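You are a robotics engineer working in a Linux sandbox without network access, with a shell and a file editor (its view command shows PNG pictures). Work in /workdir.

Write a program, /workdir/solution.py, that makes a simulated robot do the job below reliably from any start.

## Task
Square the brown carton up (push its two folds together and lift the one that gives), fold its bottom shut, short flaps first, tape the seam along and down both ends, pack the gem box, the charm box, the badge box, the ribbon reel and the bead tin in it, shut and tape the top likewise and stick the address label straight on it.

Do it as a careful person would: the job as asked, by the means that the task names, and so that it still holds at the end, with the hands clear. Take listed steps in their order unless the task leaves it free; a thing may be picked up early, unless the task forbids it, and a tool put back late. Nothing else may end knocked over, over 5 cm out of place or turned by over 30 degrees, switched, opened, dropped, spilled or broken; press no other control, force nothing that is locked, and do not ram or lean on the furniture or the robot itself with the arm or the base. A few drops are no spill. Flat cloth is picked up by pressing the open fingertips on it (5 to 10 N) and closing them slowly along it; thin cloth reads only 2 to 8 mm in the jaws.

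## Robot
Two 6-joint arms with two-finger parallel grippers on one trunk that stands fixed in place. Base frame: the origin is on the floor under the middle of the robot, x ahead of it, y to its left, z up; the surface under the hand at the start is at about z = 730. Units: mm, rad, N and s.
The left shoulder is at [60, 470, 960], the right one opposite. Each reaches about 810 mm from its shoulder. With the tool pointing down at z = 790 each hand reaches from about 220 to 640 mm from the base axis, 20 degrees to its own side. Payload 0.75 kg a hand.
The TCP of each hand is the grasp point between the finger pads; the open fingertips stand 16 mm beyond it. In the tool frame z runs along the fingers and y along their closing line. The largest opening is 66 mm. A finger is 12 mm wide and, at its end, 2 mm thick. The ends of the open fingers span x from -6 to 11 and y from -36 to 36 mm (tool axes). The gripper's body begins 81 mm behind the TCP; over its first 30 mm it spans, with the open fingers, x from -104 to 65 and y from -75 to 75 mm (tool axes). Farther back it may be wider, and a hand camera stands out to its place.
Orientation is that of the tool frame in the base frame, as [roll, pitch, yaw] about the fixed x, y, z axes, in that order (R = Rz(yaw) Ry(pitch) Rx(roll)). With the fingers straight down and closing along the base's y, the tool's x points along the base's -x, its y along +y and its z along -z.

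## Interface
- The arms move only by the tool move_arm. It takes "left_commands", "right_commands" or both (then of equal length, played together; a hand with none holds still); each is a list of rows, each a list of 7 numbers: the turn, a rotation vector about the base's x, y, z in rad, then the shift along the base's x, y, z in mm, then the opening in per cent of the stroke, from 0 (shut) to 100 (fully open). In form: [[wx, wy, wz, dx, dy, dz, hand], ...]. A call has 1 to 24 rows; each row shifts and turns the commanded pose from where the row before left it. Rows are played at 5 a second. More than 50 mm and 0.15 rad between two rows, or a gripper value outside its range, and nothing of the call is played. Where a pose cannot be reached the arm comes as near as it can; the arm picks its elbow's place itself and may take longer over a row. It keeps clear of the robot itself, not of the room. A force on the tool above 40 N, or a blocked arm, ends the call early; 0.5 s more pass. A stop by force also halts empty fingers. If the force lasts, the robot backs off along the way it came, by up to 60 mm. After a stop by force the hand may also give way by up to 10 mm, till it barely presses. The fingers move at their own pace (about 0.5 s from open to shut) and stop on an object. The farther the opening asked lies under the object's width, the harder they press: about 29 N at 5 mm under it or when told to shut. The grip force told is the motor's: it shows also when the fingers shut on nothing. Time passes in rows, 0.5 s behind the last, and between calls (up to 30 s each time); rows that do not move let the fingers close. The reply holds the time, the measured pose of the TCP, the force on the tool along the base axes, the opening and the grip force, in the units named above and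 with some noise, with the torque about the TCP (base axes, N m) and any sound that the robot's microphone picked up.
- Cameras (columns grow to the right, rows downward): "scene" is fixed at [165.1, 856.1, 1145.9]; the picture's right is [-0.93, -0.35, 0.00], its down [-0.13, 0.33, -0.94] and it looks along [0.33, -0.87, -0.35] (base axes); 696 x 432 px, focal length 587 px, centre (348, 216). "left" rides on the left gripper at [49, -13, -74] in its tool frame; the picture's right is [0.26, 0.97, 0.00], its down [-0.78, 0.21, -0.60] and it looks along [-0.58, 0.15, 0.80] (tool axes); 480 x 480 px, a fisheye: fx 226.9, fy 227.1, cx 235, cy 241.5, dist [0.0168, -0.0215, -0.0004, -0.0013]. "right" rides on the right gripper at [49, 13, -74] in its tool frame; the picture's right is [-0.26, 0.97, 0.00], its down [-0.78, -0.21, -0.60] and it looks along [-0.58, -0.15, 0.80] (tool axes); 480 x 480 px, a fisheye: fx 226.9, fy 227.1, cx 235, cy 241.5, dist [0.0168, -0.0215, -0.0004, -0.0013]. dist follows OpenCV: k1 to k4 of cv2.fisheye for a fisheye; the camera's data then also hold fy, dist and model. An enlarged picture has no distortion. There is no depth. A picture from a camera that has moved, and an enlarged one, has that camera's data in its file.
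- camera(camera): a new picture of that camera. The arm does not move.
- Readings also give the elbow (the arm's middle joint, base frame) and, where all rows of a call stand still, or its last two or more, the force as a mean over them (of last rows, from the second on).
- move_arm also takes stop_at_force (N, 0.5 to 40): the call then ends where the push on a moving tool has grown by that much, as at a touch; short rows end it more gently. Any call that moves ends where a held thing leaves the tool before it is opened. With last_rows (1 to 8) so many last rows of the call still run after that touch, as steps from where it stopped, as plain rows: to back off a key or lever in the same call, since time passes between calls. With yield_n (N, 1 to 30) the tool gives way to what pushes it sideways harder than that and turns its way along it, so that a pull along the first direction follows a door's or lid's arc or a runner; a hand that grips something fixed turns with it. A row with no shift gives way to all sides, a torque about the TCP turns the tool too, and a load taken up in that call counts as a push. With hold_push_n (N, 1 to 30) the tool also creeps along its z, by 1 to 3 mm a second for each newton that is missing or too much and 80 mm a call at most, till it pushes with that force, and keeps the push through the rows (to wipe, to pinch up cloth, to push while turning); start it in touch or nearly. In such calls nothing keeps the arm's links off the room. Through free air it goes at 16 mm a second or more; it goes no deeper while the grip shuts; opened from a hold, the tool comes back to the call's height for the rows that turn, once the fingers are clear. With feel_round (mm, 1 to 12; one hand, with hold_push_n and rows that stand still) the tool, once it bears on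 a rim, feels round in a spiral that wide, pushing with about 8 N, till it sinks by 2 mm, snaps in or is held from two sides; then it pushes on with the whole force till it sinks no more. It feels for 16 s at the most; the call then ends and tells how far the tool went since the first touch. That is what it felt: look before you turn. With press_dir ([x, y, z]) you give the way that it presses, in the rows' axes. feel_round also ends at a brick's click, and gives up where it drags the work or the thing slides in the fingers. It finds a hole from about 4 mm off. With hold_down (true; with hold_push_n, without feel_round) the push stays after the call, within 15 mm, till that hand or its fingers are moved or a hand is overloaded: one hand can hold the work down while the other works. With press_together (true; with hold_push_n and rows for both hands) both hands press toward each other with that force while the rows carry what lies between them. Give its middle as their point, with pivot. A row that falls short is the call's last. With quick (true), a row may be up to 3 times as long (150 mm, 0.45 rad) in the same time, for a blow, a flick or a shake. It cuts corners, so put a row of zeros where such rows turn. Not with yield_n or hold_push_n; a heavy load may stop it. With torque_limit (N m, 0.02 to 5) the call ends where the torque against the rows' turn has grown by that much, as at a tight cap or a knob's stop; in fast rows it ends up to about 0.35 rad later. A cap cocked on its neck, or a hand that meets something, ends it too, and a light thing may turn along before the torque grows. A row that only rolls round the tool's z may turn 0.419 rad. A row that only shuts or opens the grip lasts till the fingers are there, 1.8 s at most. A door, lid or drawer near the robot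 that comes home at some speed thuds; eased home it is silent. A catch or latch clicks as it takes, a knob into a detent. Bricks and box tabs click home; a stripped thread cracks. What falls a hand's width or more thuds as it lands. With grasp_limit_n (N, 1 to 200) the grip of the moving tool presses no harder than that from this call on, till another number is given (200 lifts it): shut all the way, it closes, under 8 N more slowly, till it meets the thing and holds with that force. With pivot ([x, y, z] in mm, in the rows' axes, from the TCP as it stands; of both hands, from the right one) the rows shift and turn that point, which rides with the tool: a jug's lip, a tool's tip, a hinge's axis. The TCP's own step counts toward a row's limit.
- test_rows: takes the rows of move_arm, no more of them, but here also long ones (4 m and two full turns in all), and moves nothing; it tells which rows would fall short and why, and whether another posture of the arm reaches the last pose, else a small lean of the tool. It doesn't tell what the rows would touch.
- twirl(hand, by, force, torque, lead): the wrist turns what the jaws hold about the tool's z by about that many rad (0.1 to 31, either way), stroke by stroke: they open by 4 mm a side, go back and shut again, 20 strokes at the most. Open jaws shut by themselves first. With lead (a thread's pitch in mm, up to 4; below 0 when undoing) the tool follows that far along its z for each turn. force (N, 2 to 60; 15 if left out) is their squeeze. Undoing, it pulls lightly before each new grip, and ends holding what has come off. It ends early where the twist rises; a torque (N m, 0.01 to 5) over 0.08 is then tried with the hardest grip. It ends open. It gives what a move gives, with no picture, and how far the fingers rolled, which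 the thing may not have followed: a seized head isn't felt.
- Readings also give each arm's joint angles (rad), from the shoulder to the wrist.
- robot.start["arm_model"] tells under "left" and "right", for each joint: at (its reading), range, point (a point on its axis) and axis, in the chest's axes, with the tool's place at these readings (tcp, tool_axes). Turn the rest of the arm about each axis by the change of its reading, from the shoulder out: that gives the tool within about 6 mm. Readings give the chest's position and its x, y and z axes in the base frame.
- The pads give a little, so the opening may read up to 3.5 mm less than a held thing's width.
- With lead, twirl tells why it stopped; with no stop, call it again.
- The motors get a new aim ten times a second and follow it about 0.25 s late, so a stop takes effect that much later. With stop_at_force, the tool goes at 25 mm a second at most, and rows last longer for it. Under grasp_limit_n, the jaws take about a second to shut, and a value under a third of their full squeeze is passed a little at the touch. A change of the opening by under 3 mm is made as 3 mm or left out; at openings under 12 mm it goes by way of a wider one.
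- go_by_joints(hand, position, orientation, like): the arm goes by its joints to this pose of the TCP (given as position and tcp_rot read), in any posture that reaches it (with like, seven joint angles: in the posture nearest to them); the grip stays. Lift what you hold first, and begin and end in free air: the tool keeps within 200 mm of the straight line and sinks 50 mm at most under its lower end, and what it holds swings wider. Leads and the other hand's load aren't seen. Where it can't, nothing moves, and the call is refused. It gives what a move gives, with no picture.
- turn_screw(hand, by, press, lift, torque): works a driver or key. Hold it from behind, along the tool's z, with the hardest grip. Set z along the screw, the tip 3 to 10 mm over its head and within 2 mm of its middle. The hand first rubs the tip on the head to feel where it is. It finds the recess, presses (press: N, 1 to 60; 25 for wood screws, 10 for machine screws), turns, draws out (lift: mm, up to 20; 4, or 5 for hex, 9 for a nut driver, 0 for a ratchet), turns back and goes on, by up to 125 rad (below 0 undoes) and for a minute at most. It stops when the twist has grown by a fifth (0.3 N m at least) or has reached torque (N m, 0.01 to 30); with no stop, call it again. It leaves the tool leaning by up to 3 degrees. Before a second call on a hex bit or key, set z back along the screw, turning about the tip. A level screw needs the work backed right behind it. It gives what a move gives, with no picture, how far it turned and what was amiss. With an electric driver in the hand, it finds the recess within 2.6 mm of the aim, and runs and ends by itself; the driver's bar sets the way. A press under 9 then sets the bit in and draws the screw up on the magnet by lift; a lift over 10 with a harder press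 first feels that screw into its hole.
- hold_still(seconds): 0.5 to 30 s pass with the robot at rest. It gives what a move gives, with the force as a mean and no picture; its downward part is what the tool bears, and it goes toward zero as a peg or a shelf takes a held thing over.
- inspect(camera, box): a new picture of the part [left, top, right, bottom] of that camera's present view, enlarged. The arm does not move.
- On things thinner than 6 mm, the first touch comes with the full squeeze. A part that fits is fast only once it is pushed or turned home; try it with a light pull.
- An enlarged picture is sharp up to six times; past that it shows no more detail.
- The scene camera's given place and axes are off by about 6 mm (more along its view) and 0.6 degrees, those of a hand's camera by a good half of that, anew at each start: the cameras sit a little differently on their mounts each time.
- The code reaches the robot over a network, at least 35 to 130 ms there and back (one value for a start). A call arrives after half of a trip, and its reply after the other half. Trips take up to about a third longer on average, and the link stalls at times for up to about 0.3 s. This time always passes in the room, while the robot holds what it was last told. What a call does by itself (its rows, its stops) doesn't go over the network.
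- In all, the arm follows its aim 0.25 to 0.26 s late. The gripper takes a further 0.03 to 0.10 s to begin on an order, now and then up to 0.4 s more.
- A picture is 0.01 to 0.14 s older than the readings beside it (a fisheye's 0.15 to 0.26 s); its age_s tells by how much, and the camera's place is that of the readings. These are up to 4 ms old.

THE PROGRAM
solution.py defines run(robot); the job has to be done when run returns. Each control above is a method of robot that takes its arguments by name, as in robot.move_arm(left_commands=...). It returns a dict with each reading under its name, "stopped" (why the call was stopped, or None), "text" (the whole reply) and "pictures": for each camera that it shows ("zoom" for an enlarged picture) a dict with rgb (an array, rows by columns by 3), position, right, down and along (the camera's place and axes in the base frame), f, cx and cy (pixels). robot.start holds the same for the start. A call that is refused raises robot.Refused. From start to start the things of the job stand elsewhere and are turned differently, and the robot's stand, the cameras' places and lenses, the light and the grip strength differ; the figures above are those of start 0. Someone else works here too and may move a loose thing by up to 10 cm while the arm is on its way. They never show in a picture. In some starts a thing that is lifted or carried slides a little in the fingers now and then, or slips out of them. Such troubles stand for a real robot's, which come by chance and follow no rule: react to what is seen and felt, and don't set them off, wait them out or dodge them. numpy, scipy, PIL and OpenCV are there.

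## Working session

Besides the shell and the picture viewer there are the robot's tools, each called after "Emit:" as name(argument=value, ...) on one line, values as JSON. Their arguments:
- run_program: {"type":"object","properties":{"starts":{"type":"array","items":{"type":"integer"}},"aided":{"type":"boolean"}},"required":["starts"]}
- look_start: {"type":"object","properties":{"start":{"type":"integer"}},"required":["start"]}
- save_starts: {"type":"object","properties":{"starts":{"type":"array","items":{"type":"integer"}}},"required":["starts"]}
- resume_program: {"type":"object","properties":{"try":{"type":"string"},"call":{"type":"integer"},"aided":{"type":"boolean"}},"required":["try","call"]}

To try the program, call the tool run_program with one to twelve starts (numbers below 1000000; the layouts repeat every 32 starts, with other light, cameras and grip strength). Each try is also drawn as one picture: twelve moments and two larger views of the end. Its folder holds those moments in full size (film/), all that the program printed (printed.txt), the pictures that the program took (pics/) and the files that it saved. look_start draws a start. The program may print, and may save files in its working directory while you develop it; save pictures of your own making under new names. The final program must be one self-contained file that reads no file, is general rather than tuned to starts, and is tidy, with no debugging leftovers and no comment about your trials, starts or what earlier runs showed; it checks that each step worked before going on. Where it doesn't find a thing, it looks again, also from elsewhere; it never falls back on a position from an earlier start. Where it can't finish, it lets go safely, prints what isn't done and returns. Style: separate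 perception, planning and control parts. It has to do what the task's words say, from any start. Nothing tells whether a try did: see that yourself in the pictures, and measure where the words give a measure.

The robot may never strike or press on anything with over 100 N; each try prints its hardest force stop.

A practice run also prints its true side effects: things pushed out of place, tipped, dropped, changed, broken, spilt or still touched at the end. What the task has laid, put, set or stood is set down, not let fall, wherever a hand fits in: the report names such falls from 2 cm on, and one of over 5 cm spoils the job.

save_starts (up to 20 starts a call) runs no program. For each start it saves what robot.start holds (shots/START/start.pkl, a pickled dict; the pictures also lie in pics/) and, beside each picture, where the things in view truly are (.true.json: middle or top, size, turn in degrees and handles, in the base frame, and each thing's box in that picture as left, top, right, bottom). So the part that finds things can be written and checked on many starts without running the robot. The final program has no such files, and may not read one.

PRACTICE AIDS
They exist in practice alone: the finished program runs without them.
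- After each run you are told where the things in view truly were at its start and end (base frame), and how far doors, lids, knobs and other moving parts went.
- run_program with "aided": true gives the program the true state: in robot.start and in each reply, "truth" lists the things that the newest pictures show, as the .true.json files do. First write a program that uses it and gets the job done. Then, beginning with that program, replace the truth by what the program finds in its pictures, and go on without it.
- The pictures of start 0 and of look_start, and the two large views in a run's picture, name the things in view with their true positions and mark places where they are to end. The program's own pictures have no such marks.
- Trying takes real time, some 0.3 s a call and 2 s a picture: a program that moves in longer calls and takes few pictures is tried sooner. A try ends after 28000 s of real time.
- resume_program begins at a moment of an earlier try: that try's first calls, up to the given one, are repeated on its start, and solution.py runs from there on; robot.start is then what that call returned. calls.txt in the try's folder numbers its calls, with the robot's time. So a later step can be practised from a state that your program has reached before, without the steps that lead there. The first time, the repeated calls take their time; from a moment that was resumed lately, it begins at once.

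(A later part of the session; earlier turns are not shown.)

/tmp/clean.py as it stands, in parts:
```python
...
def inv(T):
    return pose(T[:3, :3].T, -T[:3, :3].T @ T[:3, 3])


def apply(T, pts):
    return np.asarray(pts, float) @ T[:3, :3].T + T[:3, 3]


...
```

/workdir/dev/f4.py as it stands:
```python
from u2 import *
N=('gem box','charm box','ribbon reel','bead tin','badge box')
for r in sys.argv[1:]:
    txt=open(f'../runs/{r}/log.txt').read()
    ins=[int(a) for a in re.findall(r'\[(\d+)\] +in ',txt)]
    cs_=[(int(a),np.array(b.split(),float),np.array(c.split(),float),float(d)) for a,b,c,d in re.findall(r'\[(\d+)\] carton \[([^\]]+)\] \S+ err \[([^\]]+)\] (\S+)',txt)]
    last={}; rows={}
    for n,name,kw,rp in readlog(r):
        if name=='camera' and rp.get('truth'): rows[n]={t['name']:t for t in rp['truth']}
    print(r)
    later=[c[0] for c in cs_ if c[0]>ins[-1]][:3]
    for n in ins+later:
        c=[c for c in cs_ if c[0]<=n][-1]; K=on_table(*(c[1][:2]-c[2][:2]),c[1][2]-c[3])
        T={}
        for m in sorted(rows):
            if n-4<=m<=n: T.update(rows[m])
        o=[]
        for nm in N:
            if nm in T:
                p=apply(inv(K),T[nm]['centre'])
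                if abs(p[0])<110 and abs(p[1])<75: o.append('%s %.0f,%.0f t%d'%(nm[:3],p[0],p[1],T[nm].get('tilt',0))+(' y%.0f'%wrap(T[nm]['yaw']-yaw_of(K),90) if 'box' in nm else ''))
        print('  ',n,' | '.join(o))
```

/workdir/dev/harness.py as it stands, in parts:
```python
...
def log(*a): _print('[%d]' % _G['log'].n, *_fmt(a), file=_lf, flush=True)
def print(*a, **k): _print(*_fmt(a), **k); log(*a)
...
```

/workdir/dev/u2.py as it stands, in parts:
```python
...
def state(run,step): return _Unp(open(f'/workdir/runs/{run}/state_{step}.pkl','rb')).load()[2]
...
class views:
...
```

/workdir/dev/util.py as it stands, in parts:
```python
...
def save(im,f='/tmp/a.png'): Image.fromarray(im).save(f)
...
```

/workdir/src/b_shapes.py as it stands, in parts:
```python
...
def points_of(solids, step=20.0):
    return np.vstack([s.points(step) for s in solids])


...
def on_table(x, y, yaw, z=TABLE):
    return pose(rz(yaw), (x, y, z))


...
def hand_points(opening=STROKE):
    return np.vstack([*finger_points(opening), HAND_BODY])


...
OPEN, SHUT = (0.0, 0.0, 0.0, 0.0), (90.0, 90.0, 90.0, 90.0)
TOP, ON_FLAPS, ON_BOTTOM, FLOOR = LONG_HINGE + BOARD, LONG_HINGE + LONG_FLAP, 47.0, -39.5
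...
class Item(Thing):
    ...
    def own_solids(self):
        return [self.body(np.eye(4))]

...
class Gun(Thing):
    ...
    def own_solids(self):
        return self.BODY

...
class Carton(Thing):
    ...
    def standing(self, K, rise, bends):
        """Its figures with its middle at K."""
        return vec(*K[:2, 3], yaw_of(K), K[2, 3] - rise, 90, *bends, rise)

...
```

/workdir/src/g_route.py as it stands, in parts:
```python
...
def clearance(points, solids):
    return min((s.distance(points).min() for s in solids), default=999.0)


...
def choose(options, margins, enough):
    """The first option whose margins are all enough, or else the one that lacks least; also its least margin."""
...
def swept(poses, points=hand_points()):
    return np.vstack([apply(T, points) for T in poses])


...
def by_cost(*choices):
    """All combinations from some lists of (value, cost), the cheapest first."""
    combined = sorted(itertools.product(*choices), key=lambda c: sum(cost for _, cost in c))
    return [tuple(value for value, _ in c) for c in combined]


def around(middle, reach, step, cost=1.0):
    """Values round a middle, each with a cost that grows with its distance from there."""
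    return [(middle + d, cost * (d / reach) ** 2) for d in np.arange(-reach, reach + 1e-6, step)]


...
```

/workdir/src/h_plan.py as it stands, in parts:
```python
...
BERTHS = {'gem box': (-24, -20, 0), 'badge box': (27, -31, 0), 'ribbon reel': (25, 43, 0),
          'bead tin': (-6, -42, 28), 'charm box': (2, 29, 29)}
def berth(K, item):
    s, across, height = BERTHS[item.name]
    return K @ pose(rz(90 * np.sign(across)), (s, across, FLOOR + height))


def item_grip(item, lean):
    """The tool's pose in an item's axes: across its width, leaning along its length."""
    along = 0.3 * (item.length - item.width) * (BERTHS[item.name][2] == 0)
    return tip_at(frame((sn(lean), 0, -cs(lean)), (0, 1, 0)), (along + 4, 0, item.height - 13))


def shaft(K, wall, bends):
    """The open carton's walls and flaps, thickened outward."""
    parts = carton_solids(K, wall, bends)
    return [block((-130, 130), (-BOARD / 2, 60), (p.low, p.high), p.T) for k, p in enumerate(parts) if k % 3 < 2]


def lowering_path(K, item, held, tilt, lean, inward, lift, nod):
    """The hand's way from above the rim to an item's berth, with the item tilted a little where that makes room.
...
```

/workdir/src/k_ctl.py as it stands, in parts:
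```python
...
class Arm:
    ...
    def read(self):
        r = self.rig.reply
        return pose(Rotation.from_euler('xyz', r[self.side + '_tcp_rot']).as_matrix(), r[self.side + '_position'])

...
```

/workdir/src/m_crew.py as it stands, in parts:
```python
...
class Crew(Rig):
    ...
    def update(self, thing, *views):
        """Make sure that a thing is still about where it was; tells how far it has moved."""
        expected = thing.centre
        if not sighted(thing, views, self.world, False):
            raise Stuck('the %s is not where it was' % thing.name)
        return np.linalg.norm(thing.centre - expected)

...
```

```bash
cd /workdir/runs/095_start76; awk -F'[][]' '$2>=570' log.txt | cut -c1-210 | head -90; ls film
```

```text
[571]       unsettled left [-0.1 -1.8  2.4] [ -2.1  -8.1  -2.2  30.1  -1.6 -28.1]
[573] pick charm box 25.95 47.9 [0.1 0.4 0.2]
[579]    held [-1.2  0.2  1.3 -2.5  0.3  0.7] 1.0
[582] carton [422  27 134 730  91   0  -2   0   2  47] 0.97 err [ 0.6 -3.3 -0.2] -0.7 | BBF=90 BTF=0 BW=91 FBF=90 FTF=1 LBF=90 LTF=0 LW=89 RBF=90 RTF=0 RW=89
[587]       unsettled left [ 2.4 -2.   0.1] [ -1.3   4.7 -13.3   5.3  -4.3   3.9]
[588]    down [ 2.6 -1.8  2.9]
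[589]    down [ 1.7 -1.5  1.2]
[593]    in charm True [-2.2 -1.6 -0.6] []
[593] charm box [ 402    8 -135  765] 0.82 err [-1. -5.] -1.0
[594] == pack 594 (cpu 4) [422  27 134  91]
[602] carton [423  26 134 731  90  -1   0   0   3  47] 0.90 err [ 2.3 -5.5  0.9] -0.7 | BBF=90 BTF=0 BW=91 FBF=90 FTF=1 LBF=90 LTF=0 LW=89 RBF=90 RTF=0 RW=89
[602] spot [425 -30 152 108  16  19  58  27  21  35  35  71]
[602] carry right 34.96
[615] no clear way for the right hand; backing off
[615]      at [615] shut_carton:2272 stand_for_shutting:2090 stand_at_best:2083 find_carton:1851 find:1839 look_at:1791 fly:1773 go:1762 route:1051
[626] carton [421 -27 153 730  91   0  -7   0   2  47] 0.87 err [ 0.3 -4.9  0.3] -0.7 | BBF=90 BTF=-0 BW=91 FBF=90 FTF=1 LBF=90 LTF=0 LW=89 RBF=90 RTF=0 RW=89
[632]    short [ 2.3  2.2 -0.1] [-5.6  2.3  1.9]
[634]    [634] STOP stopped in row 3 (left hand): the held thing left the tool <shut_carton:2273 fold_short_flaps:2115>
[636]    pinch [17.6, 34.9]
[647] carton [421 -32 151 731  91  85  85   0   2  47] 0.87 err [-0.3 -5.3  0.9] -0.6 | BBF=90 BTF=-0 BW=91 FBF=90 FTF=1 LBF=90 LTF=89 LW=89 RBF=90 RTF=77 RW=89
[652]    near [-2.8  6.8 -7.7]
[653]    near [ -3.4  14.9 -15.7]
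[653] a long flap catches on the short ones; backing off
[653]      at [653] shut_carton:2276 fold_long_flaps:2157
[657]    [657] heard: thud <>
[666] carton [405  13 181 731  92  85  85   1   2  47] 0.84 err [-0.9 -3.8  1. ] -0.7 | BBF=90 BTF=1 BW=91 FBF=90 FTF=1 LBF=90 LTF=88 LW=89 RBF=90 RTF=76 RW=89
[666] spot [425 -30 152 108  16  19  58  27  21  35  35  71]
[666] carry right 34.23
[677] no clear way for the right hand; backing off
[677]      at [677] shut_carton:2272 stand_for_shutting:2090 stand_at_best:2083 find_carton:1851 find:1839 look_at:1791 fly:1773 go:1762 route:1051
[689] carton [421 -26 153 731  91  85  85   1   2  47] 0.85 err [ 0.  -4.5  1.1] -0.8 | BBF=90 BTF=1 BW=91 FBF=90 FTF=1 LBF=90 LTF=88 LW=89 RBF=90 RTF=76 RW=89
[696]    short [ 0.9 -3.1 -3. ] [ 6.   0.8 -6. ]
[698]    [698] STOP stopped in row 1 (left hand): the held thing left the tool <shut_carton:2273 fold_short_flaps:2115>
[700]    pinch [13.9, 43.0]
[711] carton [431 -18 156 731  91  85  85  -1   0  47] 0.83 err [ 0.  -5.   1.1] -0.8 | BBF=90 BTF=-2 BW=91 FBF=90 FTF=-0 LBF=90 LTF=96 LW=89 RBF=90 RTF=77 RW=89
[716]    near [-2.5  6.8 -7.3]
[717]    near [ -7.   15.6 -16. ]
[717] a long flap catches on the short ones; backing off
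[717]      at [717] shut_carton:2276 fold_long_flaps:2157
[721]    [721] heard: thud <>
[723] FAILED Stuck('a long flap catches on the short ones')
[723] rss 213
00_0s.png
01_41s.png
02_79s.png
03_130s.png
04_187s.png
05_275s.png
06_421s.png
07_583s.png
08_764s.png
09_899s.png
10_1052s.png
11_1199s.png
```

```bash
cd /workdir/dev; python3 f4.py 095_start{76,64,65,67,70,71,73,75,77,78,79}; grep -E "  in |pinch|down|held" ../runs/095_start76/log.txt | cut -c1-150; grep -h pinch ../runs/095_*/log.txt | tr '\n' ' '
```

```text
095_start76
   430 gem -23,-18 t5 y0
   485 gem -35,-18 t6 y-6 | bad 20,-33 t6 y-2
   519 gem -31,-18 t6 y-6 | rib 22,44 t6 | bad 25,-32 t6 y-1
   555 gem -30,-18 t6 y-6 | rib 23,44 t6 | bea -4,-44 t5 | bad 25,-32 t6 y-1
   593 gem -30,-18 t6 y-6 | cha 1,25 t0 y1 | rib 23,44 t6 | bea -3,-44 t5 | bad 26,-32 t6 y-1
   602 gem -31,-18 t6 y-6 | cha -1,26 t0 y1 | rib 22,44 t6 | bea -5,-44 t5 | bad 24,-32 t6 y-1
   626 gem -30,-18 t6 y-6 | cha 1,25 t0 y1 | rib 23,43 t6 | bea -3,-44 t5 | bad 26,-32 t6 y-1
   647 gem -31,-18 t6 y-5 | cha -2,24 t0 y2 | rib 22,44 t6 | bea -2,-45 t4 | bad 24,-32 t6 y0
095_start64
   345 gem -23,-21 t5 y0
   380 gem -24,-22 t5 y-1 | bad 26,-30 t7 y0
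   412 gem -25,-22 t5 y2 | rib 25,37 t5 | bad 27,-30 t7 y0
   447 gem -27,-22 t5 y2 | rib 24,37 t6 | bea -6,-45 t4 | bad 26,-31 t7 y0
   480 gem -25,-22 t5 y2 | cha 7,29 t1 y-0 | rib 26,37 t6 | bea -4,-45 t4 | bad 27,-30 t7 y-0
   488 gem -28,-22 t5 y2 | cha 3,29 t1 y0 | rib 23,36 t6 | bea -7,-46 t4 | bad 25,-31 t7 y0
   503 gem -25,-21 t5 y2 | cha 6,30 t1 y-0 | rib 26,38 t6 | bea -5,-44 t4 | bad 26,-29 t7 y-0
   525 gem -25,-22 t5 y1 | cha 5,29 t1 y0 | rib 25,37 t5 | bea -6,-46 t5 | bad 26,-30 t7 y-1
095_start65
   358 gem -30,-19 t6 y-0
   391 gem -28,-19 t6 y0 | bad 22,-32 t6 y-1
   421 gem -33,-20 t6 y1 | rib 16,44 t5 | bad 19,-33 t6 y-1
   455 gem -34,-19 t6 y1 | rib 15,45 t5 | bea -15,-43 t6 | bad 18,-32 t6 y-1
   489 gem -35,-20 t6 y1 | cha -10,25 t1 y1 | rib 14,44 t5 | bea -16,-43 t6 | bad 18,-33 t6 y-1
   497 gem -31,-20 t6 y1 | cha -6,24 t1 y1 | rib 18,44 t5 | bea -12,-43 t6 | bad 21,-33 t6 y-1
   512 gem -27,-20 t6 y1 | cha -3,25 t1 y1 | rib 21,45 t5 | bea -10,-43 t6 | bad 24,-34 t6 y-1
   534 gem -26,-21 t6 y2 | cha -2,25 t1 y2 | rib 22,45 t5 | bea -9,-44 t6 | bad 25,-34 t6 y-0
095_start67
   355 gem -24,-18 t5 y-3
   392 gem -26,-17 t6 y-1 | bad 24,-31 t6 y-1
   424 gem -25,-18 t6 y-1 | rib 27,43 t6 | bad 25,-31 t6 y-1
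   459 gem -25,-17 t6 y-1 | rib 27,44 t6 | bea -8,-46 t5 | bad 25,-31 t6 y-1
   509 gem -25,-18 t6 y-1 | cha 1,25 t0 y-0 | rib 26,42 t6 | bea -10,-46 t6 | bad 24,-32 t6 y-1
   517 gem -26,-18 t6 y-0 | cha 0,25 t0 y0 | rib 25,43 t6 | bea -10,-46 t6 | bad 23,-31 t6 y-0
   534 gem -25,-19 t6 y-1 | cha 1,25 t0 y-0 | rib 26,43 t6 | bea -9,-47 t5 | bad 24,-32 t6 y-1
   556 gem -24,-17 t6 y-1 | cha 3,25 t0 y-0 | rib 28,43 t6 | bea -8,-46 t5 | bad 26,-31 t6 y-1
095_start70
   345 gem -19,-12 t5 y0
   396 gem -28,-12 t6 y-6 | bad 25,-32 t6 y1
   433 gem -29,-12 t6 y-4 | rib 28,39 t6 | bad 25,-33 t6 y1
   465 gem -28,-11 t6 y-4 | rib 29,39 t6 | bea -7,-44 t5 | bad 26,-33 t6 y1
   501 gem -28,-11 t6 y-4 | cha 1,26 t1 y1 | rib 29,39 t6 | bea -7,-44 t5 | bad 26,-33 t6 y1
   510 gem -30,-11 t6 y-4 | cha -1,25 t1 y0 | rib 27,39 t6 | bea -9,-44 t5 | bad 24,-33 t6 y0
   525 gem -28,-12 t6 y-4 | cha 0,26 t0 y1 | rib 28,40 t6 | bea -6,-45 t5 | bad 26,-32 t6 y1
   547 gem -28,-12 t6 y-3 | cha 0,25 t0 y0 | rib 29,39 t6 | bea -3,-46 t4 | bad 27,-33 t6 y0
095_start71
   441 gem -20,-14 t5 y-4
   472 gem -24,-15 t5 y-2 | bad 26,-28 t7 y-2
   506 gem -24,-14 t6 y2 | rib 25,44 t5 | bad 29,-28 t7 y-2
   541 gem -27,-14 t6 y3 | rib 23,43 t6 | bea -6,-42 t5 | bad 27,-28 t7 y-2
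   573 gem -24,-14 t6 y3 | cha 4,26 t1 y4 | rib 26,43 t6 | bea -3,-42 t5 | bad 29,-28 t7 y-2
   580 gem -26,-14 t6 y3 | cha 2,27 t1 y4 | rib 24,44 t6 | bea -5,-42 t5 | bad 27,-28 t7 y-2
   597 gem -25,-14 t6 y2 | cha 3,25 t1 y3 | bea -4,-41 t5 | bad 29,-28 t7 y-3
   619 gem -26,-15 t6 y2 | cha 2,25 t1 y3 | bea -6,-42 t5 | bad 27,-28 t7 y-1
095_start73
   359 gem -21,-19 t5 y-2
   408 gem -22,-19 t5 y-1 | bad 28,-31 t7 y-0
   442 gem -22,-19 t6 y3 | rib 28,39 t6 | bad 30,-31 t7 y-0
   475 gem -21,-19 t6 y3 | rib 28,39 t6 | bea -6,-45 t6 | bad 31,-30 t7 y0
   513 gem -22,-19 t6 y3 | cha 1,21 t1 y2 | rib 28,39 t6 | bea -6,-44 t6 | bad 31,-30 t7 y-0
   522 gem -24,-18 t6 y3 | cha -1,21 t1 y2 | bea -8,-44 t6 | bad 29,-30 t7 y-0
   537 gem -24,-19 t6 y2 | cha -2,21 t1 y1 | bea -8,-43 t6 | bad 28,-30 t7 y-1
   563 gem -23,-19 t5 y1 | cha 0,20 t0 y0 | bea -6,-45 t5 | bad 27,-30 t7 y0
095_start75
   343 gem -25,-19 t5 y4
   464 gem -23,-20 t5 y4 | bad 29,-26 t7 y3
   494 gem -22,-19 t5 y4 | rib 26,39 t6 | bad 30,-26 t7 y3
   541 gem -32,-19 t5 y4 | rib 16,40 t6 | bea -21,-41 t5 | bad 20,-25 t7 y2
   572 gem -34,-19 t5 y4 | cha -17,28 t2 y-2 | rib 14,40 t6 | bea -23,-41 t5 | bad 18,-25 t7 y2
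   581 gem -27,-19 t5 y4 | cha -9,27 t2 y-2 | rib 22,40 t6 | bea -15,-42 t5 | bad 25,-26 t7 y2
   595 gem -24,-19 t5 y4 | cha -6,27 t2 y-2 | rib 25,39 t6 | bea -14,-42 t5 | bad 28,-26 t7 y2
   617 gem -23,-21 t5 y4 | cha -7,26 t2 y-1 | rib 24,39 t5 | bea -12,-44 t5 | bad 28,-27 t6 y3
095_start77
   526 gem -29,-17 t5 y1
   560 gem -25,-18 t5 y2 | bad 26,-27 t6 y2
   593 gem -26,-20 t5 y3 | rib 22,41 t5 | bad 26,-27 t6 y2
   651 gem -27,-18 t5 y2 | rib 22,42 t5 | bea -7,-43 t5 | bad 25,-27 t6 y2
   683 gem -26,-20 t5 y3 | cha 3,24 t0 y2 | rib 22,41 t5 | bea -6,-43 t5 | bad 26,-27 t6 y2
   691 gem -27,-19 t5 y3 | cha 1,25 t0 y2 | rib 21,42 t5 | bea -8,-43 t5 | bad 24,-27 t6 y2
   706 gem -27,-18 t5 y3 | cha 2,25 t0 y1 | bea -7,-43 t5 | bad 25,-27 t6 y2
   728 gem -28,-19 t5 y3 | cha 1,24 t0 y1 | bea -8,-44 t5 | bad 25,-27 t6 y1
095_start78
   406 gem -23,-16 t6 y1
   442 gem -24,-16 t6 y0 | bad 26,-33 t6 y0
   480 gem -25,-15 t6 y1 | rib 26,43 t6 | bad 25,-33 t6 y-0
   511 gem -25,-16 t6 y0 | rib 26,42 t6 | bea -5,-48 t4 | bad 25,-34 t6 y-0
   544 gem -25,-16 t6 y1 | cha 6,22 t1 y-0 | rib 26,42 t6 | bea -5,-47 t4 | bad 25,-33 t6 y-0
   552 gem -22,-16 t6 y1 | cha 8,21 t1 y-0 | rib 29,42 t6 | bea -2,-48 t4 | bad 28,-34 t6 y-0
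   567 gem -24,-16 t6 y1 | cha 6,21 t1 y0 | rib 27,41 t6 | bea -4,-48 t4 | bad 26,-34 t6 y0
   592 gem -25,-15 t6 y0 | cha 7,22 t1 y-0 | rib 27,41 t6 | bea -6,-47 t5 | bad 26,-33 t6 y-0
095_start79
   435 gem -21,-15 t5 y0
   470 gem -25,-15 t5 y1 | bad 26,-24 t6 y1
   505 gem -23,-14 t5 y2 | rib 25,51 t5 | bad 28,-22 t6 y2
   539 gem -23,-15 t5 y1 | rib 26,49 t5 | bea 1,-35 t3 | bad 28,-24 t6 y1
   592 gem -25,-14 t5 y1 | cha 1,25 t0 y1 | rib 24,50 t5 | bea -2,-34 t3 | bad 26,-25 t7 y-0
   599 gem -23,-14 t5 y1 | cha 1,26 t0 y1 | rib 25,51 t5 | bea -0,-33 t3 | bad 27,-24 t7 y0
   622 gem -24,-15 t5 y-0 | cha 2,25 t0 y-0 | rib 25,48 t5 | bea -1,-35 t4 | bad 26,-26 t7 y-0
   642 gem -23,-15 t5 y-1 | cha 4,24 t1 y-1 | rib 28,48 t6 | bea -1,-36 t4 | bad 27,-26 t7 y-0
[173]    [173] STOP stopped in row 2 (left hand): the held thing left the tool <shut_carton:2273 fold_short_flaps:2115>
[175]    pinch [16.7, 17.6]
[417]    held [-0.8  0.2 -2.3 -4.2  0.2 -0.1] 0.97
[425]    down [ 0.9 -1.8  2.5]
[426]    down [ 1.  -1.8  3.2]
[430]    in gem b True [ 1.6 -0.3 -2. ] []
[471]    held [-6.2 -0.7 -2.6 -1.2 -1.7 -0.4] 0.89
[480]    down [ 1.4 -0.4  1.1]
[481]    down [ 2.8  1.  -2.4]
[485]    in badge True [-3.7 -1.8 -1.2] []
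[505]    held [-1.5 -0.4  1.2  0.8 -0.  -0. ] 1.0
[514]    down [ 1.3 -0.8  3.9]
[515]    down [ 0.6 -1.1  1.5]
[519]    in ribbo True [-2.6  2.1  0.2] []
[541]    held [-5.8 -0.  -5.3  2.  -0.3  0.1] 1.0
[550]    down [0.2 0.4 3.7]
[551]    down [-0.7  1.2  1.3]
[555]    in bead  True [3.  1.2 1.7] []
[579]    held [-1.2  0.2  1.3 -2.5  0.3  0.7] 1.0
[588]    down [ 2.6 -1.8  2.9]
[589]    down [ 1.7 -1.5  1.2]
[593]    in charm True [-2.2 -1.6 -0.6] []
[634]    [634] STOP stopped in row 3 (left hand): the held thing left the tool <shut_carton:2273 fold_short_flaps:2115>
[636]    pinch [17.6, 34.9]
[698]    [698] STOP stopped in row 1 (left hand): the held thing left the tool <shut_carton:2273 fold_short_flaps:2115>
[700]    pinch [13.9, 43.0]
[166]    pinch [19.4, 17.8] [515]    pinch [19.7, 19.7] [174]    pinch [19.2, 18.8] [524]    pinch [19.7, 19.5] [173]    pinch [19.3, 18.2] [546]    pinch [19.3, 19.3] [175]    pinch [19.5, 19.5] [537]    pinch [19.8, 19.5] [176]    pinch [18.5, 18.2] [609]    pinch [18.7, 18.2] [186]    pinch [19.0, 18.7] [550]    pinch [18.4, 18.4] [160]    pinch [16.8, 17.5] [607]    pinch [18.4, 18.4] [175]    pinch [16.7, 17.6] [636]    pinch [17.6, 34.9] [700]    pinch [13.9, 43.0] [171]    pinch [18.7, 19.0] [718]    pinch [19.1, 18.9] [175]    pinch [16.5, 17.1] [580]    pinch [18.8, 18.5] [172]    pinch [18.0, 19.2] [632]    pinch [18.9, 17.7] [176]    pinch [18.1, 18.8] 
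```

```bash
cd /workdir; sed -n 60,200p src/b_shapes.py; sed -n 247,307p src/b_shapes.py
```

```text
def bounds(solids, T):
    pts = apply(inv(T), points_of(solids))
    return block(*zip(pts.min(0), pts.max(0)), T)


def on_table(x, y, yaw, z=TABLE):
    return pose(rz(yaw), (x, y, z))


def yaw_of(T):
    return heading(T[:3, 0])


STROKE = 66.0
TIP = vec(1.5, 0, 16)
HAND_BODY = points_of([block((-21, 17), (-76, 76), (-97, -73)), block((-116, -65), (-26, 26), (-137, -95)),
                       block((17, 63), (-28, 28), (-92, -70)), block((-40, 35), (-36, 36), (-215, -97))], 13)
ROBOT_BODY = block((-300, 192), (-700, 700), (0, 845))


def finger_points(opening):
    """Points on each of the two fingers, in the tool's axes."""
    cuts = ((16, (-4, 7), (0, 2)), (0, (-10, 10), (1, 9)), (-16, (-16, 14), (3, 16)), (-32, (-22, 20), (4, 23)),
            (-48, (-28, 26), (5, 26)), (-62, (-25, 22), (5, 30)))
    return [np.array([(x, s * (opening / 2 + y), z) for z, xs, ys in cuts for x in xs for y in ys]) for s in (1, -1)]


def hand_points(opening=STROKE):
    return np.vstack([*finger_points(opening), HAND_BODY])


BOARD = 3.5
LONG, SHORT = 110.0, 75.0
LONG_HINGE, SHORT_HINGE, LONG_FLAP, SHORT_FLAP = 46.0, 42.0, 75.0, 71.0
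OPEN, SHUT = (0.0, 0.0, 0.0, 0.0), (90.0, 90.0, 90.0, 90.0)
TOP, ON_FLAPS, ON_BOTTOM, FLOOR = LONG_HINGE + BOARD, LONG_HINGE + LONG_FLAP, 47.0, -39.5


def carton_solids(K, wall, upper=OPEN, lower=OPEN):
    """Walls and flaps. K is the middle, with x along the seam and z out of an opening; `wall` is the angle between
    the walls. The flaps' bends come in the order: end at +x, end at -x, side at +y, side at -y."""
    slant = vec(cs(wall), sn(wall), 0)
    sides = ((vec(LONG, 0, 0), wall - 180), (vec(-LONG, 0, 0), wall), (SHORT * slant, 0), (-SHORT * slant, 180))
    sizes = 2 * ((SHORT, SHORT_HINGE, SHORT_FLAP),) + 2 * ((LONG, LONG_HINGE, LONG_FLAP),)
    solids, face = [], (-BOARD / 2, BOARD / 2)
    for (middle, yaw), (half, hinge, length), *bends in zip(sides, sizes, upper, lower):
        P = K @ pose(rz(yaw), middle) @ shift(0, BOARD / 2, 0)
        solids.append(block((-half - 1, half + 1), face, (-hinge, hinge), P))
        for end, bend in zip((1, -1), bends):
            solids.append(block((2.5 - half, half - 2.5), face, (0, end * length), P @ pose(rx(end * bend), (0, 0, end * hinge))))
    return solids


def lying(C, wall):
    """The middle of the carton that lies with its front wall at C (x toward its top end)."""
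    return C @ pose(np.column_stack([(0, -1, 0), UP, (-1, 0, 0)]), (0, -SHORT * cs(wall), BOARD + SHORT * sn(wall)))


class Thing:
    """Something that is known by its outline. Its first four figures x are its place, its yaw and the table's height;
    `parts` gives its solids by colour for any such figures. `doubts` are other figures that it may have by now."""
    x, doubts, sure, in_hand, hint = None, (), False, False, (450, 0)
    turns = np.arange(-45, 46, 7.5)
    hub, size, span, share = vec(0, 0, 0), 100, 40, 0.45

    @property
    def T(self):
        return on_table(*self.x[:4])

    @property
    def centre(self):
        return self.centre_at(self.x)

    def centre_at(self, x):
        """The middle of its colour."""
        return apply(on_table(*x[:4]), self.hub)

    def variants(self):
        return [np.zeros(4) if self.x is None else self.x, *self.doubts]

    def spread(self, x):
        """How far each figure may be off."""
        return (10, 10, 10, 3)

    def put(self, T):
        self.x = np.r_[T[:2, 3], yaw_of(T), T[2, 3], self.x[4:]]

    def expect(self, x, *doubts):
        """Take it to have new figures, unless the next look shows the old ones or some others."""
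        self.x, self.doubts, self.sure = x, [self.x, *doubts], False


class Item(Thing):
    """A thing to pack: a box (x along its length) or a drum with a coloured disc on top."""
    share, taken = 0.55, False

    def __init__(self, name, colour, width, height, length=None, disc=None):
        self.name, self.colour, self.width, self.height = name, colour, width, height
        self.length, self.disc = length or width, disc
        self.hub, self.size, self.span = vec(0, 0, height), width, 10 + self.length / 2
        self.turns = [0.0] if disc else np.arange(0, 180, 15.0)

    def body(self, T):
        if self.disc:
            return drum(self.width / 2, (0, self.height), T)
        return block((-self.length / 2, self.length / 2), (-self.width / 2, self.width / 2), (0, self.height), T)

    def parts_at(self, T):
        return {self.colour: [drum(self.disc, (self.height - 0.2, self.height), T) if self.disc else self.body(T)]}

    def parts(self, x):
        return self.parts_at(on_table(*x))

    def own_solids(self):
        return [self.body(np.eye(4))]

    def solids(self):
        return [self.body(self.T)]


class Gun(Thing):
    """The tape gun. Its axes lie in its middle, with x toward its head and z along the axis of its roll."""
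    name, colour, hub, share = 'tape gun', 'orange', vec(35.5, 9.5, 53), 0.6
    home = None
    MIDDLE, ROLL, ROLLER = shift(0, 0, 29), shift(35.5, 9.5, 0), vec(141.5, -50.5, 0)
    BODY = [drum(56, (-29, 29), ROLL), block((-154, 0), (-29, -6), (-15, 15)), block((70, 154), (-63, -5), (-29, 29))]

    def parts_at(self, G):
        return {'red': [drum(37.5, (23.8, 24), G @ self.ROLL), block((-153, -23), (-27, -8), (-12, 12), G)]}

    def parts(self, x):
        return self.parts_at(on_table(*x) @ self.MIDDLE)

    def own_solids(self):
        return self.BODY

    def solids(self):
        return [s.moved(self.T @ self.MIDDLE) for s in self.BODY]


    @property
    def K(self):
        return self.middle(self.x)

    def middle(self, x):
        C = on_table(*x[:4])
        return C @ shift(0, 0, round(x[9])) if round(x[9]) else lying(C, x[4])

    def centre_at(self, x):
        return self.middle(x)[:3, 3]

    def variants(self):
        return [vec(0, 0, 0, 0, 2, *OPEN, 0) if self.x is None else self.x, *self.doubts]

    def spread(self, x):
        return (20, 20, 10, 1, *(0.3 if x[4] < 5 else 6,) * 5, 0.01)

    def standing(self, K, rise, bends):
        """Its figures with its middle at K."""
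        return vec(*K[:2, 3], yaw_of(K), K[2, 3] - rise, 90, *bends, rise)

    def bent(self, short, far, near):
        """Its figures with the upper flaps at other bends."""
        return np.r_[self.x[:5], short, short, near, far, self.x[9]]

    def parts(self, x):
        K, rise = self.middle(x), round(x[9])
        shade = [block((-106, 106), (-71, 71), (-rise, 1 - rise), K)] if rise else []
        return {'brown': carton_solids(K, x[4], x[5:9], SHUT if rise == ON_BOTTOM else OPEN) + shade}

    def solids(self):
        return [bounds(self.parts(self.x)['brown'], self.K)]


class World:
    """What is known of the table and the things on it."""

    def __init__(self):
        self.carton, self.gun, self.label = Carton(), Gun(), Label()
        self.items = [Item('gem box', 'purple', 50, 28, length=100), Item('badge box', 'teal', 45, 25, length=75),
                      Item('ribbon reel', 'red', 52, 28, disc=21), Item('bead tin', 'yellow', 54, 26, disc=22.5),
                      Item('charm box', 'pink', 50, 30, length=60)]
        self.loose = [self.carton, self.gun, *self.items, self.label]
        self.packed = []
        self.table, self.edge = TABLE + 80, 200.0
        self.board = block((0, 400), (-500, 500), (-100, 500), pose(ry(27), (600, 0, TABLE)))

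    @property
    def top(self):
        return block((self.edge, 1200), (-900, 900), (0, self.table))

    @property
    def aisle(self):
        """Where the floor shows in front of the table."""
        return block((-900, self.edge + 10), (-2000, 2000), (self.table - 1, self.table))

    def solids(self, *without):
        """All that stands on or by the table, but for some things."""
        things = [t for t in self.loose if t.x is not None and not t.in_hand and t not in without]
        return [ROBOT_BODY, self.board] + [s for t in things for s in t.solids()]
```

```bash
cd /workdir/dev; sed -n 1,200p u2.py | head -70; grep -h -A4 "pick badge" ../runs/095_*/log.txt | grep -E "held|pick" | cut -c1-100; grep -h -B3 "in badge" ../runs/095_*/log.txt | grep -E "down|in badge" | cut -c1-100 | paste - - -
```

```text
import time,json,glob,pickle,os,sys
for _f in sorted(glob.glob('/workdir/src/[a-y]_*.py')): exec(compile(open(_f).read(),_f,'exec'))
exec('\n'.join(open('/workdir/dev/util.py').read().split('\n')[2:]).replace('def ortho','def ortho0').replace('def grid','def tile'))
np.set_printoptions(precision=2,suppress=True,linewidth=200)
def loadviews(run,name='survey'):
    ds,extra=pickle.load(open(f'/workdir/runs/{run}/{name}.pkl','rb')); out=[]
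    for d in ds:
        v=View.__new__(View); v.__dict__.update(d); v.tints={}; out.append(v)
    return out,extra
def calibrated(run):
    f=f'/tmp/cal2_{run}.pkl'; V,T=loadviews(run)
    if not os.path.exists(f): pickle.dump(calibrate(V),open(f,'wb'))
    c,marks,n=pickle.load(open(f,'rb')); T['marks']=marks
    for v in V: v.on_tool=c[v.side][1]; v.tool=chain(v.side,v.q+c[v.side][0])[0]; v.T=v.tool@v.on_tool
    for s in SIDE:
        W=[v for v in V if v.side==s]; w=table_white(W)
        for v in W: v.white=w
    return V,T,c
def overlay(v,parts,crop=None,s=3,step=4,base=None):
    im=cv2.resize(v.rgb if base is None else np.dstack([(np.clip(v.tint(base),0,1)*255).astype(np.uint8)]*3),None,fx=s,fy=s,interpolation=cv2.INTER_CUBIC); A=[]
    for col,so in parts.items():
        k,own,n=outline(v,so,step)
        if not len(k): continue
        px=(v.project(placed(so,k,own))+0.5)*s-0.5; A.append(px)
        for p in px: cv2.circle(im,tuple(np.round(p).astype(int).tolist()),1,(0,255,0),-1)
    if crop and A:
        A=np.vstack(A); c=((A.min(0)+A.max(0))/2).astype(int); c=np.clip(c,crop//2,480*s-crop//2); im=im[c[1]-crop//2:c[1]+crop//2,c[0]-crop//2:c[0]+crop//2]
    return im
class _Unp(pickle.Unpickler):
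    def persistent_load(self,n): return None if n=='log' else globals()[n]
    def find_class(self,m,n): return globals()[n] if n in globals() and not m.startswith(('numpy','scipy','builtins')) else super().find_class(m,n)
def state(run,step): return _Unp(open(f'/workdir/runs/{run}/state_{step}.pkl','rb')).load()[2]
def anystate(run):
    f=sorted(glob.glob(f'/workdir/runs/{run}/state_*.pkl')) or sorted(glob.glob('/workdir/runs/*_%s/state_*.pkl'%run.split('_')[1]))[-1:]
    return _Unp(open(f[0],'rb')).load()[2]
class views:
    def __init__(self,run):
        self.c=anystate(run); self.f=picfiles(run); self.L={}; last={}
        for n,name,kw,r in readlog(run):
            last={**last,**r}
            if name=='camera' and kw['camera'] in SIDE and n in self.f: self.L[n]=(kw,last)
    def __iter__(self): return iter(self.L)
    def __getitem__(self,n):
        kw,r=self.L[n]; side=kw['camera']; self.c.reply=r; arm=self.c.arm[side]; p=dict(r['pictures'][side]); p['rgb']=np.array(Image.open(self.f[n]).convert('RGB'))
        v=View(p); v.side,v.q,v.opening=side,arm.q,arm.width; arm.place(v); v.screens=[self.c.world.aisle]+hand_solids(self.c.arm[other(side)].at); v.truth={t['name']:t for t in r.get('truth',[])}; return v
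[361] pick badge box 26.38 43.2 [ 0.2 -0.2 -0.9]
[366]    held [-0.7  0.6  0.2 -0.3  0.1  0.2] 0.94
[374] pick badge box 17.57 44.7 [-1.1 -0.9 -1.4]
[379]    held [-0.6 -0.6 -1.5 -0.2 -2.9 -3.2] 0.94
[373] pick badge box 28.68 43.2 [ 1.1 -2.4  0.3]
[378]    held [-1.5  0.2  1.1  0.1  0.4  0.3] 1.0
[377] pick badge box 37.5 43.5 [ 0.3 -0.8 -2.2]
[382]    held [-1.8  0.3 -1.5 -0.3  0.1  0.2] 0.94
[456] pick badge box 40.0 42.9 [ 1.2 -0.9  0.6]
[461]    held [-0.1  0.5  0.7 -0.6 -0.4  0.3] 0.96
[389] pick badge box 52.5 43.2 [-2.   1.1 -1.5]
[394]    held [ 0.8  0.4 -1.4  0.1 -0.2 -0.1] 0.97
[359] pick badge box 26.21 45.1 [-0.8  0.5 -0.4]
[365]    held [-1.   0.3 -1.6  2.5  0.2  3.2] 0.49
[401] pick badge box 27.82 45.1 [-1.2 -0.1 -0.3]
[407]    held [ 0.1 -0.5 -1.8  3.3  1.1  4. ] 0.46
[445] pick badge box 20.3 44.7 [ 2.1 -1.1 -0.3]
[450]    held [  5.3   1.5   2.2 -11.8   1.1   4. ] 0.59
[464] pick badge box 25.22 44.6 [-2.9  0.9 -4.3]
[471]    held [-6.2 -0.7 -2.6 -1.2 -1.7 -0.4] 0.89
[542] pick badge box 20.98 45.2 [1.  0.5 0.1]
[547]    held [ 2.7  0.3  0.4 -5.3 -0.2 -4.9] 0.62
[424] pick badge box 52.5 43.1 [ 0.4 -0.7  0.6]
[429]    held [-0.9  0.4  1.4 -0.5 -0.3 -0.1] 0.94
[451] pick badge box 21.57 43.7 [ 1.   0.2 -0.1]
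[456]    held [-1.4  1.   1.2 -0.7  3.1 -0.3] 0.97
[375]    down [ 2.3 -0.9  4.5]	[376]    down [1.4 1.2 0.5]	[380]    in badge True [-1.1  0.1 -1.2] []
[386]    down [ 1.6 -0.3  0.4]	[387]    down [ 1.5  1.6 -3.3]	[391]    in badge True [-1.8  0.2 -1.5] []
[387]    down [ 1.8 -0.8  3.5]	[388]    down [ 1.1 -0.1  0.4]	[392]    in badge True [-2.   1.  -0.9] []
[391]    down [-0.7  2.8 -1.7]	[392]    down [ 0.9  2.1 -4.2]	[396]    in badge True [-2.  -0.7 -1.6] []
[467]    down [-0.2 -0.6 -0.7]	[468]    down [-0.2 -0.1 -2.8]	[472]    in badge True [-2.   1.3 -0.9] []
[403]    down [-1.9  0.3 -0.7]	[404]    down [-2.2  1.7 -2.1]	[408]    in badge True [ 0.2  2.2 -0.9] []
[459]    down [-0.3  1.3 -0.5]	[460]    down [-2.   0.9 -4. ]	[464]    in badge True [-0.5  4.2 -0.7] []
[480]    down [ 1.4 -0.4  1.1]	[481]    down [ 2.8  1.  -2.4]	[485]    in badge True [-3.7 -1.8 -1.2] []
[555]    down [-0.4 -0.5  0.2]	[556]    down [ 1.   1.8 -3.5]	[560]    in badge True [-2.   3.7 -1.1] []
[437]    down [-0.1 -0.6  1.4]	[438]    down [ 1.6  0.6 -0.7]	[442]    in badge True [-2.9 -0.7 -1.4] []
[465]    down [ 1.5 -1.2  3. ]	[466]    down [ 1.  -1.9 -1.9]	[470]    in badge True [-3.5  1.7 -1.5] []
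```

```bash
cd /workdir/dev; cat > g1.py <<'E'
from u2 import *
c=state('095_start76','turn'); w=c.world; carton=w.carton
carton.x=carton.standing(on_table(422,27,134,730+47),47,OPEN)
I={i.name:i for i in w.items}
def test(name,extra=6):
    item=I[name]; packed=[]
    for e in w.items:
        if e is item: break
        packed+= [e.body(berth(carton.K,e))]
    for lean in (15,23,31):
        held=inv(item_grip(item,lean))
        walls, hand = shaft(carton.K, carton.wall, carton.bends), hand_points(item.width + 8)
        body = apply(held, points_of(item.own_solids()))
        def room_in(option):
            way = lowering_path(carton.K, item, held, *option, 0)
            yield clearance(apply(way[-1], hand), walls)
            yield min(clearance(apply(way[-1], body), walls) + 3, clearance(apply(way[-1], hand), packed) + extra)
            yield clearance(swept(way[2:-1], hand), walls)
        lifts = [(2, 0), (7, 0.8), (12, 1.6), (16, 2.4)]
        ch = choose(by_cost(around(0, 8, 4, 2), around(0, 10, 5), around(0, 4, 4), lifts), room_in, 6)[0]
        way=lowering_path(carton.K, item, held, *ch, 0)
        print(name,lean,ch,np.round(list(room_in(ch)),1),'finger-packed %.1f'%clearance(apply(way[-1],hand),packed), apply(inv(carton.K)@way[-1]@held,(0,0,0))-(0,0,FLOOR))
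for n in I: test(n)
BERTHS.update({'gem box':(-23,-20,0),'badge box':(31,-31,0),'ribbon reel':(27,43,0)})
print()
for n in list(I)[:3]: test(n)
for n in list(I)[:3]: test(n,2)
E
python3 g1.py; cat > g2.py <<'E'
from u2 import *
ims=[]
for r,ns in (('095_start75',(365,407,450)),('095_start77',(547,)),('095_start76',(471,))):
    V=views(r)
    for n in ns:
        v=V[n]; ims.append(cv2.resize(v.rgb,None,fx=1,fy=1))
L=open('/workdir/runs/095_start71/log.txt').read()
import re
V=views('095_start71')
for n,s in re.findall(r'\[(\d+)\] +held .*\] ([\d.]+)',L)[:3]: print(n,s); ims.append(V[int(n)].rgb)
save(tile(ims,4))
E
python3 g2.py; grep -n "def seen_in_hand" -B2 -A22 ../src/e_see.py
```

```text
gem box 15 (np.float64(0.0), np.float64(-10.0), np.float64(0.0), 2) [8.2 8.8 8.2] finger-packed 999.0 [-24.   -20.    10.68]
gem box 23 (np.float64(0.0), np.float64(0.0), np.float64(0.0), 16) [6.1 8.  8.1] finger-packed 999.0 [-24. -20.  16.]
gem box 31 (np.float64(0.0), np.float64(5.0), np.float64(4.0), 7) [7.  9.7 8.3] finger-packed 999.0 [-24.   -16.    11.36]
badge box 15 (np.float64(4.0), np.float64(-10.0), np.float64(0.0), 12) [8.2 7.8 7.6] finger-packed 1.8 [ 27.   -31.    20.07]
badge box 23 (np.float64(4.0), np.float64(-5.0), np.float64(0.0), 16) [9.4 7.3 8.8] finger-packed 1.3 [ 27.   -31.    20.83]
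badge box 31 (np.float64(4.0), np.float64(5.0), np.float64(4.0), 16) [6.3 5.2 5.7] finger-packed -0.8 [ 27.   -27.    20.83]
ribbon reel 15 (np.float64(0.0), np.float64(-10.0), np.float64(0.0), 12) [8.3 9.2 7.1] finger-packed 9.3 [25.   43.   16.54]
ribbon reel 23 (np.float64(0.0), np.float64(-5.0), np.float64(0.0), 12) [7.3 8.9 6.9] finger-packed 10.8 [25.   43.   14.28]
ribbon reel 31 (np.float64(0.0), np.float64(5.0), np.float64(0.0), 16) [9.  6.5 6.9] finger-packed 13.3 [25.   43.   18.28]
bead tin 15 (np.float64(0.0), np.float64(0.0), np.float64(0.0), 2) [6.9 8.8 8.9] finger-packed 13.6 [ -6. -42.  30.]
bead tin 23 (np.float64(0.0), np.float64(0.0), np.float64(0.0), 2) [11.2  8.8 12.7] finger-packed 12.9 [ -6. -42.  30.]
bead tin 31 (np.float64(0.0), np.float64(0.0), np.float64(0.0), 2) [7.6 8.8 9.6] finger-packed 12.2 [ -6. -42.  30.]
charm box 15 (np.float64(0.0), np.float64(0.0), np.float64(0.0), 2) [11.9 19.  13.9] finger-packed 18.6 [ 2. 29. 31.]
charm box 23 (np.float64(0.0), np.float64(0.0), np.float64(0.0), 2) [ 9.2 19.   9.2] finger-packed 17.9 [ 2. 29. 31.]
charm box 31 (np.float64(0.0), np.float64(5.0), np.float64(0.0), 2) [ 6.8 16.5  6.8] finger-packed 19.8 [ 2.   29.   33.61]

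gem box 15 (np.float64(0.0), np.float64(-10.0), np.float64(0.0), 2) [8.2 8.8 8.2] finger-packed 999.0 [-23.   -20.    10.68]
gem box 23 (np.float64(0.0), np.float64(0.0), np.float64(0.0), 16) [6.1 8.  8.1] finger-packed 999.0 [-23. -20.  16.]
gem box 31 (np.float64(0.0), np.float64(5.0), np.float64(4.0), 7) [7.  9.7 8.3] finger-packed 999.0 [-23.   -16.    11.36]
badge box 15 (np.float64(4.0), np.float64(-10.0), np.float64(0.0), 12) [8.2 7.8 7.6] finger-packed 1.8 [ 31.   -31.    20.07]
badge box 23 (np.float64(4.0), np.float64(-5.0), np.float64(0.0), 16) [9.1 7.3 7.1] finger-packed 1.3 [ 31.   -31.    20.83]
badge box 31 (np.float64(4.0), np.float64(5.0), np.float64(4.0), 16) [6.3 6.  5.7] finger-packed -0.0 [ 31.   -27.    20.83]
ribbon reel 15 (np.float64(-4.0), np.float64(-10.0), np.float64(0.0), 16) [10.4  9.2  9.8] finger-packed 9.3 [27.   43.   20.85]
ribbon reel 23 (np.float64(-4.0), np.float64(-5.0), np.float64(0.0), 16) [9.7 8.9 9.1] finger-packed 10.8 [27.  43.  18.9]
ribbon reel 31 (np.float64(-4.0), np.float64(5.0), np.float64(0.0), 16) [8.1 6.5 7.5] finger-packed 13.3 [27.  43.  18.9]
gem box 15 (np.float64(0.0), np.float64(-10.0), np.float64(0.0), 2) [8.2 8.8 8.2] finger-packed 999.0 [-23.   -20.    10.68]
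gem box 23 (np.float64(0.0), np.float64(0.0), np.float64(0.0), 16) [6.1 8.  8.1] finger-packed 999.0 [-23. -20.  16.]
gem box 31 (np.float64(0.0), np.float64(5.0), np.float64(4.0), 7) [7.  9.7 8.3] finger-packed 999.0 [-23.   -16.    11.36]
badge box 15 (np.float64(4.0), np.float64(-10.0), np.float64(0.0), 16) [9.3 7.8 7.6] finger-packed 5.8 [ 31.   -31.    24.07]
badge box 23 (np.float64(4.0), np.float64(-5.0), np.float64(0.0), 16) [9.1 3.3 7.1] finger-packed 1.3 [ 31.   -31.    20.83]
badge box 31 (np.float64(4.0), np.float64(10.0), np.float64(4.0), 16) [4.9 3.6 4.7] finger-packed 1.6 [ 31.   -27.    24.07]
ribbon reel 15 (np.float64(-4.0), np.float64(-10.0), np.float64(0.0), 16) [10.4  9.2  9.8] finger-packed 9.3 [27.   43.   20.85]
ribbon reel 23 (np.float64(-4.0), np.float64(-5.0), np.float64(0.0), 16) [9.7 8.9 9.1] finger-packed 10.8 [27.  43.  18.9]
ribbon reel 31 (np.float64(-4.0), np.float64(5.0), np.float64(0.0), 16) [8.1 6.5 7.5] finger-packed 13.3 [27.  43.  18.9]
344 0.43
386 0.43
430 0.58
183-
184-
185:def seen_in_hand(thing, view, held):
186-    """A held thing's pose in the tool's axes, from the pose that it should have."""
187-    slid = lambda x: pose(ry(x[3]) @ rx(x[4]) @ rz(x[5]), x[:3]) @ held
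188-    model = lambda x: thing.parts_at(view.tool @ slid(x))
189-    found = [fit([view], model, vec(0, 0, z, turn, 0, 0), (8, 1.5, 8, 10, 2, 2), 3, (16, 10, 5, 3))
190-             for z, turn in ((0, 0), (0, 12), (0, -12), (10, 0))]
191-    best = max(found, key=lambda m: m.hits * m.share)
192-    thing.match = best
193-    return slid(best.x) if best.share >= 0.5 and best.hits >= 20 else held
194-
195-
196-def label_in_hand(label, views, tool, held):
197-    """The held label's pose in the tool's axes, from the pose that it should have; None if it is not there."""
198-    grip = shift(label.HELD, 0, 0)
199-    slid = lambda x: held @ grip @ pose(rz(x[2]), (x[0], x[1], 0)) @ inv(grip)
200-    model = lambda x: {'white': label.drooping(tool @ slid(x), x[3])}
201-    found = [fit(views, model, vec(0, 0, turn, droop), (3, 6, 10, 15), 4, (16, 10, 5, 3))
202-             for turn in (0, -10, 10) for droop in (5, 25)]
203-    label.match = max(found, key=lambda m: m.hits * m.share)
204-    return slid(label.match.x) if label.match.share >= 0.4 and label.match.hits >= 15 else None
205-
206-
207-def label_on_top(label, views, K):
```

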